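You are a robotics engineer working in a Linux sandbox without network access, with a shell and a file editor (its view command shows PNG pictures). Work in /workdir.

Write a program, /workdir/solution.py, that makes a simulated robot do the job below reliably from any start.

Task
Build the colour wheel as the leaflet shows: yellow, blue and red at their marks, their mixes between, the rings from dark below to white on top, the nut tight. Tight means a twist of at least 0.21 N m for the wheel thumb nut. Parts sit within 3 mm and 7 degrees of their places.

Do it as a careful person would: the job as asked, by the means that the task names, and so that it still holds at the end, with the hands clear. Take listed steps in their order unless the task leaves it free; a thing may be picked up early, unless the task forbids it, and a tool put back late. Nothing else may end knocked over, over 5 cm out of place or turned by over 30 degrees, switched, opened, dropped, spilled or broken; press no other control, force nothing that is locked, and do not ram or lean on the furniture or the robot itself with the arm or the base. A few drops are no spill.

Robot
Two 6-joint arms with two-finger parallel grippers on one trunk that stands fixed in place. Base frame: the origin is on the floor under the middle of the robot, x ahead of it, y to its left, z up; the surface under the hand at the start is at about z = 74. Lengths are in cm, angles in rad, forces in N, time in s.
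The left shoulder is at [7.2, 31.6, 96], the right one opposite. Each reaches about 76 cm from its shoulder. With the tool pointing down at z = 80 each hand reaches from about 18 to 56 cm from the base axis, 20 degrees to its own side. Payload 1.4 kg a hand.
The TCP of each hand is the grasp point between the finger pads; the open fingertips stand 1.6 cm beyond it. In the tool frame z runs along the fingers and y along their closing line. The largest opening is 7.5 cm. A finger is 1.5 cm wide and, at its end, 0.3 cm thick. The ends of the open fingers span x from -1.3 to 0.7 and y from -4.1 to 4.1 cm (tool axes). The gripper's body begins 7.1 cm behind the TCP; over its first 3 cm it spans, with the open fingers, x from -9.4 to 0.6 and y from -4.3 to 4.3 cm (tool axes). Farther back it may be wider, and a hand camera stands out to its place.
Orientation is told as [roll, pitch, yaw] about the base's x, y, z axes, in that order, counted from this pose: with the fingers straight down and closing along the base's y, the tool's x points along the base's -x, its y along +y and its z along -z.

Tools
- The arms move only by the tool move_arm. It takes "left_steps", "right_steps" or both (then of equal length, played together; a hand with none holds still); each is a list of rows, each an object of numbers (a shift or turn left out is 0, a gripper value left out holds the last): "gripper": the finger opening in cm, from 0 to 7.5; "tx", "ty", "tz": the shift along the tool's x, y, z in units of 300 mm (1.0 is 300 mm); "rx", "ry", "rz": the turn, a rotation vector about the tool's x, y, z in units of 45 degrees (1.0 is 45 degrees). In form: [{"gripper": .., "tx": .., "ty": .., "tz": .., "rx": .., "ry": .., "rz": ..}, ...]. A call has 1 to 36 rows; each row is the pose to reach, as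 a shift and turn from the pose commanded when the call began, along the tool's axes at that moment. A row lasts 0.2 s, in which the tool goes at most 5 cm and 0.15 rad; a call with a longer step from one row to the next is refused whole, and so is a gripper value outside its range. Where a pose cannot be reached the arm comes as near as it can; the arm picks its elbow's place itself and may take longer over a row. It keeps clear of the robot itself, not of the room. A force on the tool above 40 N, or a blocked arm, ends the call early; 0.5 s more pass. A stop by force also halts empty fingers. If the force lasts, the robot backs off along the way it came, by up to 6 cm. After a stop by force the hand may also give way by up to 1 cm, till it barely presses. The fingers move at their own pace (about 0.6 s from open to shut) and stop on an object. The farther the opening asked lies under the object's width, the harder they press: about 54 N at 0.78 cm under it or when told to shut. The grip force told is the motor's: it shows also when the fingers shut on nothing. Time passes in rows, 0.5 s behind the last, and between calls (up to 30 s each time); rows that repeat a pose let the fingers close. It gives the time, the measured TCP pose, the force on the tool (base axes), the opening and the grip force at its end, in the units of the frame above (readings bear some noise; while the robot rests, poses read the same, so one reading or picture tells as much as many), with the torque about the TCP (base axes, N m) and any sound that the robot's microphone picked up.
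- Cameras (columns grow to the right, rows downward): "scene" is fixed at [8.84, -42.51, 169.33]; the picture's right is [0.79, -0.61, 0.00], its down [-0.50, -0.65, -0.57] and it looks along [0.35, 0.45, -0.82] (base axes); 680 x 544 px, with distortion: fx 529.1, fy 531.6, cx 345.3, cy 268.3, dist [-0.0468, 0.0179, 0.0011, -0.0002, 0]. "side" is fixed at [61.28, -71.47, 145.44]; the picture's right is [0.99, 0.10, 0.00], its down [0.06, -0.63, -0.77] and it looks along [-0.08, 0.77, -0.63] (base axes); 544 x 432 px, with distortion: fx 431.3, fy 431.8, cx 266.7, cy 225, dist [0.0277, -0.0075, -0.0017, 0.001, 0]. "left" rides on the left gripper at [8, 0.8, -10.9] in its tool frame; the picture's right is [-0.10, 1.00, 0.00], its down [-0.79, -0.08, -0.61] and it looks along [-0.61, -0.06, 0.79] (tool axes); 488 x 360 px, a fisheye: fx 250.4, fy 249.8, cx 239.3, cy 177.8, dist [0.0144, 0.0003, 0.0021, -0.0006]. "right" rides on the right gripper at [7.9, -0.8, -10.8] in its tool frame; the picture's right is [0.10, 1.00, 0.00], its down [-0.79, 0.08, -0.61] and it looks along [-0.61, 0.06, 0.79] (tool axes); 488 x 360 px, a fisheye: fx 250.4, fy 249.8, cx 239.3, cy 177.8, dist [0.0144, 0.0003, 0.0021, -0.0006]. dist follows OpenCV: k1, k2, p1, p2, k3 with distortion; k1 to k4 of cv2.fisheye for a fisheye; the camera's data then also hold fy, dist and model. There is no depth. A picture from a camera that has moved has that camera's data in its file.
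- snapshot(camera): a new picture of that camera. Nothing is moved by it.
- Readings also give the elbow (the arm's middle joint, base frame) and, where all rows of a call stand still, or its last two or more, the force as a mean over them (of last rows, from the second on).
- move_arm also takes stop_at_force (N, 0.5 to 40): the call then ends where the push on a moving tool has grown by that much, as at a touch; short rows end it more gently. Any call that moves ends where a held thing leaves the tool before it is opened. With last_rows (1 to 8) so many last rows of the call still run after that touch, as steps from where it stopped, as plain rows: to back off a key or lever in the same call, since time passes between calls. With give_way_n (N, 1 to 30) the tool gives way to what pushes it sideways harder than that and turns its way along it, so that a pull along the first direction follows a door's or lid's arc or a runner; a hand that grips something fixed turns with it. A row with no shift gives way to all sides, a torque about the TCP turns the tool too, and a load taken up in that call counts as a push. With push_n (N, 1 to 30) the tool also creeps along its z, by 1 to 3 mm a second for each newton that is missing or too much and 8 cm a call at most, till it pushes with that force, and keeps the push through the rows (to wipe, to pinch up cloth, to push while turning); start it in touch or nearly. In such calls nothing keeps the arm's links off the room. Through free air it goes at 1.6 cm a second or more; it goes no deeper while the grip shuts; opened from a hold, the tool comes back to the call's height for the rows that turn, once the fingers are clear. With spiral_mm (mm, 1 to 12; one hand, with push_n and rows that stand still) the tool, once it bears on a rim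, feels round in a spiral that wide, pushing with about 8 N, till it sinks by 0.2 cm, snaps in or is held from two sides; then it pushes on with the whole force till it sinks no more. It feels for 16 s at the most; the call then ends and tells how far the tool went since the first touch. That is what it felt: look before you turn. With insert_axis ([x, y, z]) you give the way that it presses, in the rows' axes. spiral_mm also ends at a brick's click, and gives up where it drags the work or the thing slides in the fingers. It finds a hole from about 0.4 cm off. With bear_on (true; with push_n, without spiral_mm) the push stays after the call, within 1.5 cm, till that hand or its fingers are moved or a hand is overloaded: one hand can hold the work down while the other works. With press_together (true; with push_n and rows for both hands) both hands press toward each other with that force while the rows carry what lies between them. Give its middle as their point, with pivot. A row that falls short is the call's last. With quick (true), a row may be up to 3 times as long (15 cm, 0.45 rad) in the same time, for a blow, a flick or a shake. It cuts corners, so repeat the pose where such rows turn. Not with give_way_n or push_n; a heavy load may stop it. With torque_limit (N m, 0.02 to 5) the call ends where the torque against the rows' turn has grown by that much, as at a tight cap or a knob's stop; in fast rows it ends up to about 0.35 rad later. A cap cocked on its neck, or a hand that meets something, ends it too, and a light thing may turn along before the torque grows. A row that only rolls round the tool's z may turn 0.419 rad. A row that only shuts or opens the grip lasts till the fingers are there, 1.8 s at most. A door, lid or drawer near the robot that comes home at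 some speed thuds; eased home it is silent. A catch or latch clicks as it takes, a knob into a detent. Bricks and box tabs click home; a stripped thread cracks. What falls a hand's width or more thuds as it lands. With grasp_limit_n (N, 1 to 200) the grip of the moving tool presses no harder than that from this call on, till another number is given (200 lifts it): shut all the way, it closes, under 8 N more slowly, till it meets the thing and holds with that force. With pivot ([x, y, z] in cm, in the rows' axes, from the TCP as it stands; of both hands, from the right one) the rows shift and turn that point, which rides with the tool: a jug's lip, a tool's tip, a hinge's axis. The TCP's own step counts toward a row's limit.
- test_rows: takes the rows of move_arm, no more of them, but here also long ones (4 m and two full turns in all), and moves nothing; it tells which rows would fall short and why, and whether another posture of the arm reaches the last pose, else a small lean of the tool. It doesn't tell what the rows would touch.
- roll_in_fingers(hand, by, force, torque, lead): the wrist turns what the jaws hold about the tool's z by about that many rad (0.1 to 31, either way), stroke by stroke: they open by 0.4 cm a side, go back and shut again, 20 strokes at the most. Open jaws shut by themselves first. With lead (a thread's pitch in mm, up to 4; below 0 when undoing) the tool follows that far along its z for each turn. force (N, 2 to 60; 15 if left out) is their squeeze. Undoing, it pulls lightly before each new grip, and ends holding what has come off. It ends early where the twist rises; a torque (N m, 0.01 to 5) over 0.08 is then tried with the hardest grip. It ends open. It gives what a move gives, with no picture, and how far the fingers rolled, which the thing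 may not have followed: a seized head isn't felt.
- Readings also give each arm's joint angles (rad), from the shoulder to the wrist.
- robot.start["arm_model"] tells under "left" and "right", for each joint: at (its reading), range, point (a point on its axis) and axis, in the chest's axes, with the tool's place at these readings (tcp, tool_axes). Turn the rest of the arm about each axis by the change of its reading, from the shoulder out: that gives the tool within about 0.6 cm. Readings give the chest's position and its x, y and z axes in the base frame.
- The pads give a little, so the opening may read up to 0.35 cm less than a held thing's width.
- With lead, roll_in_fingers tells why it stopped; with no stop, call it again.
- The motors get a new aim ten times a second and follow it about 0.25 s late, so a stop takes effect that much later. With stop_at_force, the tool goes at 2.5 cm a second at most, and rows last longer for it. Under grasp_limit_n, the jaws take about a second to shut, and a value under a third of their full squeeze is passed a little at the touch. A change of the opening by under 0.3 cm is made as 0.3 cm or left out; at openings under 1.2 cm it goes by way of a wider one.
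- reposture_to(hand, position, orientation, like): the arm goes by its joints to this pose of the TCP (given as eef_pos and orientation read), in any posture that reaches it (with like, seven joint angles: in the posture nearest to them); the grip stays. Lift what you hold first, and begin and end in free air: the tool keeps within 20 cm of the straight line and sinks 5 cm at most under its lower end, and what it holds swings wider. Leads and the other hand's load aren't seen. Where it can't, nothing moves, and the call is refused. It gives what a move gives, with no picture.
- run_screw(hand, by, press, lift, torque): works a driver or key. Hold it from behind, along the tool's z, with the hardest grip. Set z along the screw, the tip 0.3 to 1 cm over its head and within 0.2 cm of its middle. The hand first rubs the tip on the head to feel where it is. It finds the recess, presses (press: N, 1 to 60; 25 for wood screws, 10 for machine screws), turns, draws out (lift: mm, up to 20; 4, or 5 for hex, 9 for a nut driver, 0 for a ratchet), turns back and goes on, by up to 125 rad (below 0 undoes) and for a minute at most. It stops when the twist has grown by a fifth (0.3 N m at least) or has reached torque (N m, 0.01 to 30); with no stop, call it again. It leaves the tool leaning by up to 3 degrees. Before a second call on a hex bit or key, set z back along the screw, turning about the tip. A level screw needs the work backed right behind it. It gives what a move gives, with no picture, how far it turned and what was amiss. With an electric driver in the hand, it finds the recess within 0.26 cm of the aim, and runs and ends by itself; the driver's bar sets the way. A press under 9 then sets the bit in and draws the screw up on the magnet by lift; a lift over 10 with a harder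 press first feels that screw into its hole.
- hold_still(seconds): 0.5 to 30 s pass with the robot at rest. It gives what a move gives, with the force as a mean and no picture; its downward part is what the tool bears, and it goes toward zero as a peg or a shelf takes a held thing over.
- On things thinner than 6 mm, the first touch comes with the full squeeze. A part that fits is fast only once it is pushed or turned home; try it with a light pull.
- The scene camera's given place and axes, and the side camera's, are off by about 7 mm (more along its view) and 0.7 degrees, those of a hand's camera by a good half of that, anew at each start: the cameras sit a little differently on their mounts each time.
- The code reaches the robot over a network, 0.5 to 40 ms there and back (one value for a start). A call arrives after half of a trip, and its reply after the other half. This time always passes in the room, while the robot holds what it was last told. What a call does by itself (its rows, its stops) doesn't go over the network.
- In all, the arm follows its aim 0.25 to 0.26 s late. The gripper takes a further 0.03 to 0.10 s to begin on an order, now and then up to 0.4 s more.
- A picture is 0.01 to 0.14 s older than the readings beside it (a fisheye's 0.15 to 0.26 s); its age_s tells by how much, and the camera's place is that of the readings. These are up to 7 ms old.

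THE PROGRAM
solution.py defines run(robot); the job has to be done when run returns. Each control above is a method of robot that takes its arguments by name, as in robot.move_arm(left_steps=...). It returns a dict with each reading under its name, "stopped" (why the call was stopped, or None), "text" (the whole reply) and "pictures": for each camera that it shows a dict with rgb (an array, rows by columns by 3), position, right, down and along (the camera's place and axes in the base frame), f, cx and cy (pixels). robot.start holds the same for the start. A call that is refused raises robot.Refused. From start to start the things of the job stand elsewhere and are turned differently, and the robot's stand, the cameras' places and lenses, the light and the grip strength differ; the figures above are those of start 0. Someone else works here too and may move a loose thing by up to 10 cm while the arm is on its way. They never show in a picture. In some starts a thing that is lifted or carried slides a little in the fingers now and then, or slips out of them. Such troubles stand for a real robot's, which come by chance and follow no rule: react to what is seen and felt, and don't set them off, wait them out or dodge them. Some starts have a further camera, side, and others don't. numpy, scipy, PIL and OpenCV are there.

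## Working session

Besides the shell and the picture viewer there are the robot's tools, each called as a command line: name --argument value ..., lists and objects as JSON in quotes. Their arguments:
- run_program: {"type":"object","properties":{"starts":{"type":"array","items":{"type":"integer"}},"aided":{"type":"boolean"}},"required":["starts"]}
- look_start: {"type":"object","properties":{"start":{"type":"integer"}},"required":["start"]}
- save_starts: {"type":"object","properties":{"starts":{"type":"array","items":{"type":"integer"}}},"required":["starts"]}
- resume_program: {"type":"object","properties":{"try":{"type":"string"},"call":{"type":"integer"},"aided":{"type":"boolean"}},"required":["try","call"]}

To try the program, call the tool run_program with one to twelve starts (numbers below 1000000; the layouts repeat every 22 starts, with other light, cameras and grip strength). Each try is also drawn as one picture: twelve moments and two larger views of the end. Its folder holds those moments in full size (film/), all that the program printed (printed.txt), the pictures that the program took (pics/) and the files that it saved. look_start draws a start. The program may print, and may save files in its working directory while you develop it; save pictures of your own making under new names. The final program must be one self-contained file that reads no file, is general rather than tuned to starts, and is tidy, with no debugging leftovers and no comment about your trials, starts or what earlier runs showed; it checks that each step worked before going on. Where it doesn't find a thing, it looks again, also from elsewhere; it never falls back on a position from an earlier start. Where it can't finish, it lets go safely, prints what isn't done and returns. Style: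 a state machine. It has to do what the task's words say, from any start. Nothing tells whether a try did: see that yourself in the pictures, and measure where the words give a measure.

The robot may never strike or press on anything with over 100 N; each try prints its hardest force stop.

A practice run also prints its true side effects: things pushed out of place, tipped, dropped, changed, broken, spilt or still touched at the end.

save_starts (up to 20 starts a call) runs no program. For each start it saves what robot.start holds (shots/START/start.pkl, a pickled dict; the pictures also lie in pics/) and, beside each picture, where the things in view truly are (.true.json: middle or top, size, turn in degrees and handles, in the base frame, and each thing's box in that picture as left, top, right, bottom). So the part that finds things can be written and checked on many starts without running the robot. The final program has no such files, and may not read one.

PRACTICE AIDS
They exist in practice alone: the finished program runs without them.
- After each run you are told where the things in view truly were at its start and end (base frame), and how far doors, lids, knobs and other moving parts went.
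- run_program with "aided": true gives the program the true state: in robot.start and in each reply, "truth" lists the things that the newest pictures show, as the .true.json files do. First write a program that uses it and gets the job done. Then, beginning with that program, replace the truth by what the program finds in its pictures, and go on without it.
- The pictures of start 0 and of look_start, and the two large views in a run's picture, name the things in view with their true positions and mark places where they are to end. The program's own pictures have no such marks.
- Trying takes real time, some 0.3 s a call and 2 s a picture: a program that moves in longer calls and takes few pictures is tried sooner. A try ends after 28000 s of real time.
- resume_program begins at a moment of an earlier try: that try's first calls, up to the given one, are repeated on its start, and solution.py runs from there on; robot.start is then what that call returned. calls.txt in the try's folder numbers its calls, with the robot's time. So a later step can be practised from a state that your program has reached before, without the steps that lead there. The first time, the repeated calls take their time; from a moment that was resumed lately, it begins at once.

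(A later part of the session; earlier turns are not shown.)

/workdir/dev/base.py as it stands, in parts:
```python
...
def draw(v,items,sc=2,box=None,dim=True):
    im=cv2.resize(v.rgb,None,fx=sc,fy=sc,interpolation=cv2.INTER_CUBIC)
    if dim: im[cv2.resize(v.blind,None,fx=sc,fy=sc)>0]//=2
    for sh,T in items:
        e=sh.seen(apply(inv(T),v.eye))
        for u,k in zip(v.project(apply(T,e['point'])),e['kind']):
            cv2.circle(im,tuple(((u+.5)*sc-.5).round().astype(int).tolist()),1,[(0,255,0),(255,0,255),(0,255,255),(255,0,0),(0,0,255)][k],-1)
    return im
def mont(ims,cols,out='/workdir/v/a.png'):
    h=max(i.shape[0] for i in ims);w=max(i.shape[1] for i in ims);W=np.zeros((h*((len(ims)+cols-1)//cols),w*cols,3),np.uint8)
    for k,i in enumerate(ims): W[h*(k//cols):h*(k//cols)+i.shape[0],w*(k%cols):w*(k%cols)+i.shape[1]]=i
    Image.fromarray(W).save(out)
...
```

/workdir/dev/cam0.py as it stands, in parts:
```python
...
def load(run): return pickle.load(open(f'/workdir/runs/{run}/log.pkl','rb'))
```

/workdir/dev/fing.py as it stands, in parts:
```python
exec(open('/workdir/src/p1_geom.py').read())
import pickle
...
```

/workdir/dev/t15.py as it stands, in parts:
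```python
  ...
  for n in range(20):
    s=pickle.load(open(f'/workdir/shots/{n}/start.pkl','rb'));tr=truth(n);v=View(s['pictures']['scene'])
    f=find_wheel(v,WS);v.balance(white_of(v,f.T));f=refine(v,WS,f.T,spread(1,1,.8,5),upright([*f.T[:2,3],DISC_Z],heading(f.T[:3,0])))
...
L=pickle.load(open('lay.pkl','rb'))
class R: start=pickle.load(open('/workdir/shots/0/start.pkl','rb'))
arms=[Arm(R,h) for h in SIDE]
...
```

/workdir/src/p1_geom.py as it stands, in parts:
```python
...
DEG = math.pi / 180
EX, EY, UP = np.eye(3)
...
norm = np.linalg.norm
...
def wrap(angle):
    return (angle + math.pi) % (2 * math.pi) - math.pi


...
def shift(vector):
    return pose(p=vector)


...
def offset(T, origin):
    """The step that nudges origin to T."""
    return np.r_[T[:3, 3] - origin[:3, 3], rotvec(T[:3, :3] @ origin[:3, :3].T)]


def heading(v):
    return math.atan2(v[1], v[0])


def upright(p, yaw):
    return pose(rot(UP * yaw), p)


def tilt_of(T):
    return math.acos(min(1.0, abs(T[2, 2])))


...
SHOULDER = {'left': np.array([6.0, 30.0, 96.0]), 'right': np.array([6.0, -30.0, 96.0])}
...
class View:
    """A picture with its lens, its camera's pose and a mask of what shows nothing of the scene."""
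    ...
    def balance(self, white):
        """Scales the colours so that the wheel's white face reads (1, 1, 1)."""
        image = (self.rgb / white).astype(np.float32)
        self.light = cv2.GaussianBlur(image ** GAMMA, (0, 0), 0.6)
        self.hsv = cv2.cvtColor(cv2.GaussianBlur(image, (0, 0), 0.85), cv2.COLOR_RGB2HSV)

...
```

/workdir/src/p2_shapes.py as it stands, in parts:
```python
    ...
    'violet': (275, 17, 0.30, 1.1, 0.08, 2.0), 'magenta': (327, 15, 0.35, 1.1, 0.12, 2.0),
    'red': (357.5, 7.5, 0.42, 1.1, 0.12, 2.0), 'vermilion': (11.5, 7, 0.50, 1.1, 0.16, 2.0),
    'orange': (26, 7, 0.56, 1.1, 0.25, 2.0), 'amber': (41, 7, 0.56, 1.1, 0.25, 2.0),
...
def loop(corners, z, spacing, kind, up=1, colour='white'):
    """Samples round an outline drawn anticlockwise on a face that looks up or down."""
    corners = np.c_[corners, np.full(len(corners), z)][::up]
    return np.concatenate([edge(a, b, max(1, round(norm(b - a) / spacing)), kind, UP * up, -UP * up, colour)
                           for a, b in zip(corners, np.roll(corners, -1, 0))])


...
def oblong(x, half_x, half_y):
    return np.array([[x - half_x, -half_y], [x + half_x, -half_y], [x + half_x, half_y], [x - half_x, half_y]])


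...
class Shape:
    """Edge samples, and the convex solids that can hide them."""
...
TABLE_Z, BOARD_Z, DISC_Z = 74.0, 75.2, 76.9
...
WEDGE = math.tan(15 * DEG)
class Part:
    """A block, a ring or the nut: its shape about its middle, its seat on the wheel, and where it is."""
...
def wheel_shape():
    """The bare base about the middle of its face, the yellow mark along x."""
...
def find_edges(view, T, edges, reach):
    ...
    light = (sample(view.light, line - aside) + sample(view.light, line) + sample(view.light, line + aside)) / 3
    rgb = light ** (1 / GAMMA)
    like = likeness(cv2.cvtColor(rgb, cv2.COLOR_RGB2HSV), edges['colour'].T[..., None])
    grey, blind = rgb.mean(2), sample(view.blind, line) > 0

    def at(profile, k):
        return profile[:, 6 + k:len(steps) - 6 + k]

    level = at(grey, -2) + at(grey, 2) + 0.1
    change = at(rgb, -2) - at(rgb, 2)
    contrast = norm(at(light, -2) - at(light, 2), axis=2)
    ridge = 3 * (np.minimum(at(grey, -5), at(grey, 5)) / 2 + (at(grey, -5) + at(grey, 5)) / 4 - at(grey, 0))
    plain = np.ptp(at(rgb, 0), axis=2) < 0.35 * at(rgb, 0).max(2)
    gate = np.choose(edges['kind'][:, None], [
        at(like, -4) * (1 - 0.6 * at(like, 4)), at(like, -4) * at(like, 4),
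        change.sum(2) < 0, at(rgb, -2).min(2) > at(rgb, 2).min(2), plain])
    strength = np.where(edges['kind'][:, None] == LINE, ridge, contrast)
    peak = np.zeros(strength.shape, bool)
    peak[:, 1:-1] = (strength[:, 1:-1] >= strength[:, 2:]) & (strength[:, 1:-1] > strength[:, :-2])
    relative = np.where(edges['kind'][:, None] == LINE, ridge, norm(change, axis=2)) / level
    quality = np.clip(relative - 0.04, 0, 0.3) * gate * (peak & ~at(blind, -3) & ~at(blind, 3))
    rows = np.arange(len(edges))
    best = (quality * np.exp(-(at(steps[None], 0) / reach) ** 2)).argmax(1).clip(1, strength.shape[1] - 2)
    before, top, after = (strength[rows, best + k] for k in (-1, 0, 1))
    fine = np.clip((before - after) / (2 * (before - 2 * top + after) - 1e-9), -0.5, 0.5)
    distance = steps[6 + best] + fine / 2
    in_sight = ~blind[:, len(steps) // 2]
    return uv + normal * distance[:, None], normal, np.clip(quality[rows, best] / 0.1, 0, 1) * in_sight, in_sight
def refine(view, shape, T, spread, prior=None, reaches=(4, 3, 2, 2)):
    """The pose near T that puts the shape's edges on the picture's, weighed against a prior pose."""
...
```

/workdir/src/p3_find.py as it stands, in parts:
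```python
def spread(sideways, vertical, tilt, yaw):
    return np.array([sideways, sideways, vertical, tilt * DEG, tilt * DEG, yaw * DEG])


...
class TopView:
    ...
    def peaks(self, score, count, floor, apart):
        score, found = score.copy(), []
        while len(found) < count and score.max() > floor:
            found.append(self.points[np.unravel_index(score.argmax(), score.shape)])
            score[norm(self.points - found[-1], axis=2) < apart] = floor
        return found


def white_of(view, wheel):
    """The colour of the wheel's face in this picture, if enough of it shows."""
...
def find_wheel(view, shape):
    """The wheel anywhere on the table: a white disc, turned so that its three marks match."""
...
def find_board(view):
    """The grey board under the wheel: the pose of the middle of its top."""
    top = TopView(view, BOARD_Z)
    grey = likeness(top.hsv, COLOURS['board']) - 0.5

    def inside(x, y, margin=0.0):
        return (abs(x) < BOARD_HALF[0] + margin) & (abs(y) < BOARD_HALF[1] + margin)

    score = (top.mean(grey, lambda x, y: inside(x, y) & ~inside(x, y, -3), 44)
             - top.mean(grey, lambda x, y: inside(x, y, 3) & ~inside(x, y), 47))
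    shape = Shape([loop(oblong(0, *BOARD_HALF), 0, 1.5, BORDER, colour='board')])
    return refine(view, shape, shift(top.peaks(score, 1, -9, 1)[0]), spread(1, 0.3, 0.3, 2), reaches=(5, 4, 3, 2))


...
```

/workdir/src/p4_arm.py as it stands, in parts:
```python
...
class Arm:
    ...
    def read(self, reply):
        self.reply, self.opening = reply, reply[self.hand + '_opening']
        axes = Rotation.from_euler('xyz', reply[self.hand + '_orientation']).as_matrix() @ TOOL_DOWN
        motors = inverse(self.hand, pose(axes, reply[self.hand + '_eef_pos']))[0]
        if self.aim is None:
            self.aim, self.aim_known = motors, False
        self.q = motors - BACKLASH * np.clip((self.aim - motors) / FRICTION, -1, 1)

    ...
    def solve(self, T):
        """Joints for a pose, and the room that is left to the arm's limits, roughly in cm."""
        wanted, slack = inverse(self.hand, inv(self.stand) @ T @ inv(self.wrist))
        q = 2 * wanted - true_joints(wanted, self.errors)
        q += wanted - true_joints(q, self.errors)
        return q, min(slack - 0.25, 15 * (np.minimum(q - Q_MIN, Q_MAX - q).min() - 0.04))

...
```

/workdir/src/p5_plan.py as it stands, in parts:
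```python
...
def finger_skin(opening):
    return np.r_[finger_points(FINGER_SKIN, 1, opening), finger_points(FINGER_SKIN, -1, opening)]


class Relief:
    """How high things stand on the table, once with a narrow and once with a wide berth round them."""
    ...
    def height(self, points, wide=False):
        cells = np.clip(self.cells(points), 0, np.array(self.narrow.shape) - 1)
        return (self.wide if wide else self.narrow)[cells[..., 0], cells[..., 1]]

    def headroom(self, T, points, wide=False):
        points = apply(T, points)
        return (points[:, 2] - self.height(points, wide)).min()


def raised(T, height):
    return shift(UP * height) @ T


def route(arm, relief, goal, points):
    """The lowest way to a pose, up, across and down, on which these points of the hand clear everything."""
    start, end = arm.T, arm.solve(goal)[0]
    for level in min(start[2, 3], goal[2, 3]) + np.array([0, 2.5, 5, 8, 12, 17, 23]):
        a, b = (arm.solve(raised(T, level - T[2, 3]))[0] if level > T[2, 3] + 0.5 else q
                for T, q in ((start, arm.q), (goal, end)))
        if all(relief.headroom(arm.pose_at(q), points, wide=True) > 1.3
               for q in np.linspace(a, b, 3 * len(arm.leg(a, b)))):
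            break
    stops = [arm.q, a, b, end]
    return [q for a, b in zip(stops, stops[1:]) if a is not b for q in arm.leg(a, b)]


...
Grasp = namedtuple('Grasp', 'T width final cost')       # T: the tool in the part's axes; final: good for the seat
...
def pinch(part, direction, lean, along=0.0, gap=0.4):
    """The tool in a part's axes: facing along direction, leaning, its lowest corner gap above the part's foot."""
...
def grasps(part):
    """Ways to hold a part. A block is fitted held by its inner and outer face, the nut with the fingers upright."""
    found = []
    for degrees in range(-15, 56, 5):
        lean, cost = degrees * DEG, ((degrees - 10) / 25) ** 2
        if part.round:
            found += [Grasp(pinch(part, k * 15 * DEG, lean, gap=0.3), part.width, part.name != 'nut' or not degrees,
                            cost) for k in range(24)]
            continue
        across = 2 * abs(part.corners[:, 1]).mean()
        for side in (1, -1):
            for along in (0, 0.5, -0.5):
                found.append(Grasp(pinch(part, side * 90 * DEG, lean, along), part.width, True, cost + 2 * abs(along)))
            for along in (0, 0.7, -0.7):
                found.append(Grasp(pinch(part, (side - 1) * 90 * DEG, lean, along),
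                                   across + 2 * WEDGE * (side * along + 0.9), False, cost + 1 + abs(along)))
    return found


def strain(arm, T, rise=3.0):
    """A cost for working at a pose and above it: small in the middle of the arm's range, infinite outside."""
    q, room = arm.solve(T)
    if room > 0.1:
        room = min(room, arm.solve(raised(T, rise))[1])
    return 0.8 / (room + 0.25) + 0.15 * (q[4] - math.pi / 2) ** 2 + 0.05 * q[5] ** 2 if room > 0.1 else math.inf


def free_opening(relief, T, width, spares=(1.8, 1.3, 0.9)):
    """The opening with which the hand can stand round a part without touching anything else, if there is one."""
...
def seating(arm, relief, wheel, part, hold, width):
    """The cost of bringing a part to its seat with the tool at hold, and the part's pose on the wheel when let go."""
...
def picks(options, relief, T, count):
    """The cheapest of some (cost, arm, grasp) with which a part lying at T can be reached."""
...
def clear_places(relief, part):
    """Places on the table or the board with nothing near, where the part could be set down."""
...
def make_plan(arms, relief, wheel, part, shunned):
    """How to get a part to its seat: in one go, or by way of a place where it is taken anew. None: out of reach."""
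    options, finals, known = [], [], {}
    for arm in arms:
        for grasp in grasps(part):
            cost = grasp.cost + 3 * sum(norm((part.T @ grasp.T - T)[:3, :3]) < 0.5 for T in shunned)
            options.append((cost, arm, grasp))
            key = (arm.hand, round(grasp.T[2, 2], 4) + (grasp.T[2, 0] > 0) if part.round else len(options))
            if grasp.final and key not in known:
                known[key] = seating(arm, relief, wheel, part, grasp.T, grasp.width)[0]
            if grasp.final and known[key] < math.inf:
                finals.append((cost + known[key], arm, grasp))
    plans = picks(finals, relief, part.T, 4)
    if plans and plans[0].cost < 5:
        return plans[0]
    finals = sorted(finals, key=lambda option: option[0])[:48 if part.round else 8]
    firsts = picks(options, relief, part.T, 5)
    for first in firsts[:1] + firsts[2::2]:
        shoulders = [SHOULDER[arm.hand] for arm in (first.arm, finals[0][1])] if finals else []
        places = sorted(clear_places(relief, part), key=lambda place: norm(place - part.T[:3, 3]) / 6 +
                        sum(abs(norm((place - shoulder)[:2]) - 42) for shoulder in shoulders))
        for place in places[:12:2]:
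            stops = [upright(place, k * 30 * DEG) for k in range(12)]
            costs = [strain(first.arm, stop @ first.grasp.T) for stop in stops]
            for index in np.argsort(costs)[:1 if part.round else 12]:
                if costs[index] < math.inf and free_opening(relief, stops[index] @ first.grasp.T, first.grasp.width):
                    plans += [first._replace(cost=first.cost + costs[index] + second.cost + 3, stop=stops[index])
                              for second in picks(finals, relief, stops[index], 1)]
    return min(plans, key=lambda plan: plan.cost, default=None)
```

```bash
cd /workdir/dev; cat > t16.py <<'E'
exec(open('base.py').read())
L=pickle.load(open('lay.pkl','rb'))
class R: start=pickle.load(open('/workdir/shots/0/start.pkl','rb'))
arms=[Arm(R,h) for h in SIDE]
print([tuple(offset(L[n][1],L[n][0])[[0,1,5]].round(2).tolist()) for n in range(20)])
for n,name in [(10,'orange'),(14,'orange'),(14,'violet'),(5,'vermilion'),(10,'vermilion'),(11,'violet'),(2,'orange'),(3,'magenta'),(4,'nut'),(0,'vermilion'),(6,'orange'),(6,'violet'),(12,'vermilion'),(17,'violet')]:
    W,B,D=L[n];P=[Part(k) for k in LEAFLET_ORDER];W=W.copy();W[0,3]=45
    for p in P:p.T=D[p.name];p.fitted=LEAFLET_ORDER.index(p.name)<LEAFLET_ORDER.index(name)
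    p=P[LEAFLET_ORDER.index(name)];rl=Relief(B,W,[o for o in P if o is not p])
    arm=min(arms,key=lambda a:norm(SHOULDER[a.hand]-p.T[:3,3]));az=heading(p.T[:3,3]-SHOULDER[arm.hand])
    G=sorted([(arm.solve(p.T@g.T)[1],i,g) for i,g in enumerate(grasps(p))],key=lambda o:-o[0])[:4]
    print(n,name,p.T[:3,3],'yaw-az',round(wrap(heading(p.T[:3,0])-az)/DEG),[(round(r,1),round(math.asin(-g.T[2,0])/DEG),g.final,round(float(rl.headroom(p.T@g.T,HAND_BULK,True)),1),round(float(rl.headroom(p.T@g.T,finger_skin(g.width+1.4))),1)) for r,i,g in G].__repr__().replace('np.float64',''))
E
python t16.py
```

```text
[(1.39, -0.06, -0.0), (1.56, -0.3, 0.0), (1.46, -0.13, 0.0), (1.54, -0.3, 0.0), (1.48, -0.25, 0.0), (1.5, -0.27, -0.0), (1.58, -0.24, 0.0), (1.46, -0.28, 0.0), (1.58, 0.15, -0.0), (1.45, -0.22, -0.0), (1.46, -0.18, 0.0), (1.55, -0.22, 0.0), (1.57, -0.29, 0.0), (1.49, -0.4, -0.0), (11.61, 3.93, -0.0), (1.42, -0.22, -0.0), (1.5, -0.22, 0.0), (1.61, -0.28, 0.0), (1.39, -0.1, -0.0), (1.49, -0.14, -0.0)]
10 orange [ 70.1 -36.2  76.1] yaw-az 35 [(3.5, 55, False, -1.1, 0.2), (3.0, 55, False, -1.1, 0.2), (2.5, 55, False, -1.1, 0.2), (2.1, 50, False, 0.3, 0.2)]
14 orange [ 69.9 -22.8  76.1] yaw-az -15 [(6.2, 55, False, 0.5, 0.4), (5.5, 55, False, 0.5, 0.4), (4.9, 55, False, 0.5, 0.4), (4.6, 50, False, 1.9, 0.4)]
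14 violet [71.1 27.1 76.1] yaw-az -166 [(5.5, 55, False, 0.5, 0.4), (4.8, 55, False, 0.5, 0.4), (4.1, 55, False, 0.5, 0.4), (3.9, 50, False, 1.9, 0.4)]
5 vermilion [70.8 23.2 76.1] yaw-az -163 [(5.2, 55, False, 0.3, 0.2), (4.6, 55, False, 0.3, 0.2), (3.9, 55, False, 0.3, 0.2), (3.7, 50, False, 1.7, 0.2)]
10 vermilion [68.9 46.6 75.5] yaw-az -53 [(-1.7, 55, True, 1.3, 0.1), (-2.0, 55, True, 1.2, 0.0), (-2.4, 55, True, 1.2, 0.5), (-3.3, 50, True, 2.6, -0.3)]
11 violet [71.1 21.5 76.1] yaw-az 13 [(5.0, 55, False, 0.3, 0.2), (4.3, 55, False, 0.3, 0.2), (3.7, 55, False, 0.3, 0.2), (3.4, 50, False, 1.7, 0.2)]
2 orange [ 72.3 -37.5  76. ] yaw-az 42 [(-0.5, 55, False, -1.5, 0.2), (-0.9, 55, False, 0.3, 0.2), (-1.3, 55, False, 0.3, 0.2), (-1.7, 50, False, -0.1, 0.2)]
3 magenta [ 60.9 -38.1  75.7] yaw-az -83 [(13.6, 55, True, -0.3, 0.0), (13.1, 55, True, -0.3, 0.0), (12.6, 55, True, -0.3, -0.0), (11.9, 50, True, 1.7, 0.0)]
4 nut [ 53.36 -23.55  75.85] yaw-az -8 [(16.4, 40, False, 4.3, 0.2), (16.3, 40, False, 4.3, 0.2), ((16.1), 40, False, 4.3, 0.2), ((16.1), 40, False, 4.3, 0.2)]
0 vermilion [72.4 49.9 75.8] yaw-az 153 [(-10.1, 55, False, -22.2, 0.6), (-10.6, 55, False, -23.2, 1.0), (-11.1, 55, False, -23.5, 0.7), (-12.1, 50, False, -23.2, 0.6)]
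6 orange [ 72.6 -15.5  75.8] yaw-az 146 [(-7.7, 55, False, -24.8, -25.6), (-8.2, 55, False, -25.9, -27.6), (-8.7, 55, False, -26.1, -29.5), (-9.5, 50, False, -25.7, -27.6)]
6 violet [72.7 42.9 75.8] yaw-az -97 [(-4.1, 55, True, 3.7, 0.6), (-4.5, 55, True, 3.5, 1.2), (-5.0, 55, True, 3.4, 1.0), (-6.1, 50, True, 4.9, 0.7)]
12 vermilion [70.4 58.3 76.1] yaw-az -74 [(-0.1, 55, True, -0.8, 0.6), (-0.5, 55, True, -1.1, 1.0), (-1.0, 55, True, -1.1, 1.4), (-1.6, 50, True, 0.5, 0.6)]
17 violet [72.5 45.1 75.7] yaw-az 91 [(-6.2, 55, True, -24.9, 0.4), (-6.6, 55, True, -25.1, 0.2), (-7.1, 55, True, -25.3, 0.6), (-8.3, 50, True, -25.0, 0.4)]
```

```bash
cd /workdir/dev; cat > t16.py <<'E'
exec(open('base.py').read())
L=pickle.load(open('lay.pkl','rb'))
class R: start=pickle.load(open('/workdir/shots/0/start.pkl','rb'))
arms=[Arm(R,h) for h in SIDE]
for n,name in [(8,'black'),(18,'black'),(4,'nut')]:
    W,B,D=L[n];P=[Part(k) for k in LEAFLET_ORDER];W=W.copy();W[0,3]=45;print(W[:3,3])
    for p in P:p.T=D[p.name];p.fitted=LEAFLET_ORDER.index(p.name)<LEAFLET_ORDER.index(name)
    p=P[LEAFLET_ORDER.index(name)];rl=Relief(B,W,[o for o in P if o is not p]);print(p.T)
    for arm in arms:
        print([(round(seating(arm,rl,W,p,g.T,g.width)[0],1),round(min(strain(arm,p.T@h.T) for h in grasps(p)[i*24:i*24+24]),1)) for i,g in enumerate(grasps(p)[::24])].__repr__().replace('np.float64',''))
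s=pickle.load(open(f'/workdir/shots/14/start.pkl','rb'));v=View(s['pictures']['scene']);WS=wheel_shape()
f=find_wheel(v,WS);v.balance(white_of(v,f.T));b=find_board(v);print(b.support)
mont([draw(v,[(Shape([loop(oblong(0, *BOARD_HALF), 0, 1.5, BORDER)]),b.T)],1)],1)
E
python t16.py
```

```text
[45.   6.  76.9]
[[  1.   0.   0.  62.]
 [  0.   1.   0. -14.]
 [  0.   0.   1.  76.]
 [  0.   0.   0.   1.]]
[((0.6), inf), ((0.6), inf), ((0.7), inf), ((0.6), inf), ((0.7), inf), ((0.5), inf), ((0.4), inf), ((0.3), inf), ((0.3), inf), ((0.2), inf), ((0.2), inf), ((0.1), inf), ((0.1), inf), ((0.1), inf), ((0.1), inf)]
[((1.0), inf), ((2.1), inf), (inf, inf), (inf, inf), (inf, inf), (inf, inf), (inf, inf), ((1.0), inf), ((0.4), (1.3)), ((0.3), (0.3)), ((0.2), (0.2)), ((0.1), (0.1)), ((0.1), (0.1)), ((0.1), (0.1)), ((0.1), (0.1))]
[45.   6.  76.9]
[[  1.   0.   0.  62.]
 [  0.   1.   0. -14.]
 [  0.   0.   1.  76.]
 [  0.   0.   0.   1.]]
[((0.6), inf), ((0.6), inf), ((0.7), inf), ((0.6), inf), ((0.7), inf), ((0.5), inf), ((0.4), inf), ((0.3), inf), ((0.3), inf), ((0.2), inf), ((0.2), inf), ((0.1), inf), ((0.1), inf), ((0.1), inf), ((0.1), inf)]
[((1.0), inf), ((2.1), inf), (inf, inf), (inf, inf), (inf, inf), (inf, inf), (inf, inf), ((1.0), inf), ((0.4), (1.3)), ((0.3), (0.3)), ((0.2), (0.2)), ((0.1), (0.1)), ((0.1), (0.1)), ((0.1), (0.1)), ((0.1), (0.1))]
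[45.   5.6 76.9]
[[  1.     0.     0.    53.36]
 [  0.     1.     0.   -23.55]
 [  0.     0.     1.    75.85]
 [  0.     0.     0.     1.  ]]
[((0.3), inf), ((0.3), inf), ((0.4), inf), ((0.4), inf), ((0.4), inf), ((0.2), inf), ((0.2), inf), ((0.1), inf), ((0.1), inf), ((0.1), inf), ((0.1), inf), ((0.1), inf), ((0.1), inf), ((0.1), inf), ((0.1), inf)]
[((0.7), (0.3)), ((1.3), (0.3)), (inf, (0.3)), (inf, (0.3)), (inf, (0.3)), (inf, (0.2)), (inf, (0.1)), ((0.7), (0.1)), ((0.2), (0.1)), ((0.1), (0.1)), ((0.1), (0.1)), ((0.1), (0.1)), ((0.1), (0.1)), ((0.1), (0.1)), ((0.1), (0.1))]
0.5905068222473102
```

View /workdir/v/a.png

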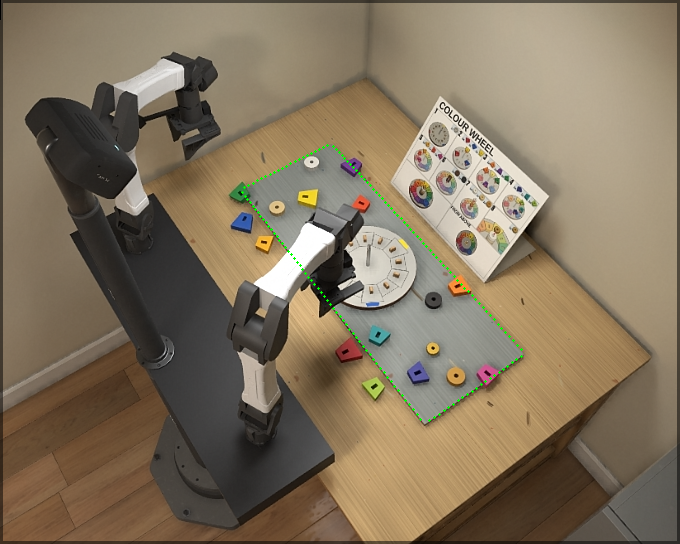

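```bash
cd /workdir; python - <<'E'
s=open('src/p3_find.py').read()
s=s.replace('''    return refine(view, shape, shift(top.peaks(score, 1, -9, 1)[0]), spread(1, 0.3, 0.3, 2), reaches=(5, 4, 3, 2))
''','''    fit = refine(view, shape, shift(top.peaks(score, 1, -9, 1)[0]), spread(1, 0.3, 0.3, 2), reaches=(5, 4, 3, 2))
    return fit._replace(T=level(fit.T, BOARD_Z))
''')
open('src/p3_find.py','w').write(s)
s=open('src/p1_geom.py').read()
s=s.replace('''def tilt_of(T):''','''def level(T, z):
    """T set upright at a height."""
    return upright([T[0, 3], T[1, 3], z], heading(T[:3, 0]))


def raised(T, height):
    return shift(UP * height) @ T


def tilt_of(T):''')
open('src/p1_geom.py','w').write(s)
s=open('src/p2_shapes.py').read()
s=s.replace("level = at(grey, -2) + at(grey, 2) + 0.1","brightness = at(grey, -2) + at(grey, 2) + 0.1").replace("norm(change, axis=2)) / level","norm(change, axis=2)) / brightness")
open('src/p2_shapes.py','w').write(s)
s=open('src/p5_plan.py').read()
s=s.replace('''def raised(T, height):
    return shift(UP * height) @ T


''','')
s=s.replace('''    for level in min(start[2, 3], goal[2, 3]) + np.array([0, 2.5, 5, 8, 12, 17, 23]):
        a, b = (arm.solve(raised(T, level - T[2, 3]))[0] if level > T[2, 3] + 0.5 else q''','''    for z in min(start[2, 3], goal[2, 3]) + np.array([0, 2.5, 5, 8, 12, 17, 23]):
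        a, b = (arm.solve(raised(T, z - T[2, 3]))[0] if z > T[2, 3] + 0.5 else q''')
s=s.replace("for degrees in range(-15, 56, 5):","for degrees in range(-15, 46, 5):")
s=s.replace('''        for side in (1, -1):
            for along in (0, 0.5, -0.5):
                found.append(Grasp(pinch(part, side * 90 * DEG, lean, along), part.width, True, cost + 2 * abs(along)))
            for along in (0, 0.7, -0.7):
                found.append(Grasp(pinch(part, (side - 1) * 90 * DEG, lean, along),
                                   across + 2 * WEDGE * (side * along + 0.9), False, cost + 1 + abs(along)))
''','''        for side in (1, -1):
            for along, gap in ((0, 0.4), (0.5, 0.4), (-0.5, 0.4), (0, 0.75)):
                extra = cost + 2 * abs(along) + 3 * (gap - 0.4)
                found.append(Grasp(pinch(part, side * 90 * DEG, lean, along, gap), part.width, True, extra))
                found.append(Grasp(pinch(part, (side - 1) * 90 * DEG, lean, along, gap),
                                   across + 2 * WEDGE * (side * along + 0.9), False, extra + 1))
''')
i=s.index("    firsts = picks(options")
s=s[:i]+'''    for first in picks(options, relief, part.T, 5)[::2] if finals else []:
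        shoulder, places = SHOULDER[first.arm.hand], []
        for place in clear_places(relief, part):
            yaw = heading(part.T[:3, 0]) + heading(place - shoulder) - heading(part.T[:3, 3] - shoulder)
            cost = strain(first.arm, upright(place, yaw) @ first.grasp.T) + norm(place - part.T[:3, 3]) / 30
            places.append((cost + abs(norm((place - SHOULDER[finals[0][1].hand])[:2]) - 42) / 6, place, yaw))
        for _, place, yaw in sorted(places, key=lambda entry: entry[0])[:12:2]:
            for stop in (upright(place, yaw + k * 30 * DEG) for k in range(1 if part.round else 12)):
                cost = first.cost + strain(first.arm, stop @ first.grasp.T) + 3
                if cost < math.inf and free_opening(relief, stop @ first.grasp.T, first.grasp.width):
                    plans += [first._replace(cost=cost + second.cost, stop=stop)
                              for second in picks(finals, relief, stop, 1)]
    return min(plans, key=lambda plan: plan.cost, default=None)
'''
open('src/p5_plan.py','w').write(s)
s=open('dev/t15.py').read()
s=s.replace("W,B,D=L[n];","W,B,D=L[n];B=upright([W[0,3]+1.5,W[1,3],BOARD_Z],0);")
open('dev/t15.py','w').write(s)
E
cd dev; python t15.py 0 > o1; python t15.py 1 > o2; cat o1 o2
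```

```text
0 y16 gap2.0 2s r20> l-5 l20 r40x> l30> l5 r-5 l10 r40 l10 [vermilion!69,t27] [magenta!69,t0] r40 l15 r40 l10 l35 r15x>
2 y-2 gap4.7 2s r20 l20 l40 [orange!67,t0] l45x> l10> r10 r10> r20> l25 l30x> r45> r30 l20 r15 l20 l25 r-0
4 y6 gap3.2 2s l25 l15> l15> r35> l30x> l30 r10 r15 r25 l10> l35x> r45 r30 l15 r25 l15 l30 r15x>
6 y6 gap2.7 2s r25 l15 l10x> [orange!68,t21] [violet!68,t19] l-5 r10 r5 r10> l10> [vermilion!67,t20] r35> r30 l15 r25 l15 l30 r15x>
8 y6 gap3.2 2s r25 l10 l-5 r45x> [violet!67,t15] l-5 r5 r15 r25 l20 l20 r45> r30 l15 r25 l15 l30 r15x>
10 y1 gap4.1 2s r10> l15 l10> r45x> l45 l10> r10 r15 r10> l20 [vermilion!65,t11] r30> r30 l20 r20 l15 l25 r-0
12 y16 gap3.2 2s l15 l20x> l15 r45> [violet!65,t0] l-15 l20 r10x> r40 l15 [vermilion!70,t0] r40x> r40 l15 r40 l10 l30 r15x>
14 y-4 gap2.1 2s r10 l20 l10> [orange!64,t0] l45x> l10> r10 r10 r15 l10> l40 r25> r25 l25 r15 r20 l20 r25x>
16 y-4 gap2.9 2s r10 l20 l10> r40x> l45> l10> r10 r10 r25 l10> l45 r30x> r25 l25 r15 l20 l25 r-0
18 y6 gap3.2 3s r25 l15> l25 r35x> [violet!66,t0] l-5 r10 r15 r25 l15> l40> r45 r30 l15 r25 l15 l30 r15x>
1 y1 gap2.5 3s l5 l15 l10> r30x> l40> r30 r10 r15 r10> l20 l35x> [magenta!65,t19] r30 l20 r20 l15 l25 r-0
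3 y6 gap3.2 2s r25 l10 l-0 r45> [violet!68,t18] l25 r-10 r15 r25 l10> [vermilion!67,t18] r30> r30 l15 r25 l15 l30 r15x>
5 y6 gap2.0 3s l35 l15> l-0 r40> [violet!67,t17] l25 r5 r10> r25 l10> l45x> r45x> r30 l15 r25 l15 l30 r15x>
7 y1 gap4.3 2s r20 l15 l10> [orange!66,t0] [violet!67,t0] l10> r10 r10 r20 l20 l45> r30x> r30 l20 r20 l15 l25 r-0
9 y11 gap4.9 2s l-10 l10 l20 r40x> l30> l-5 r10 r15 r10> l10> [vermilion!67,t0] r45x> r35 l15 r30 l15 l35 r15x>
11 y6 gap1.4 2s r25 l25x> l-0 r25x> l45x> l25 r10 r15 r25 l15 l35x> r45> r30 l15 r25 l15 l30 r15x>
13 y16 gap3.2 2s l15 l10 l5 r25x> l45x> l15 r25 r25 l20 l20 [vermilion!70,t0] r40> r40 l15 r40 l10 l35 r15x>
15 y-4 gap4.9 2s r5 l20 l10> [orange!63,t0] l30 r45 r10 r10 r15 l25 l45x> r40 r25 l25 r15 l20 l25 r-0
17 y11 gap4.1 2s l20 l10> l5 r30> [violet!68,t24] l15 r15 r20 r40 l25 [vermilion!67,t20] [magenta!66,t0] r35 l15 r30 l15 l30 r15x>
19 y-4 gap3.2 2s r15 l25 l10> r45> [violet!62,t0] l10> r10 r15 r10> l25 l40 r35 r25 l25 r15 l20 l25 r-0
```

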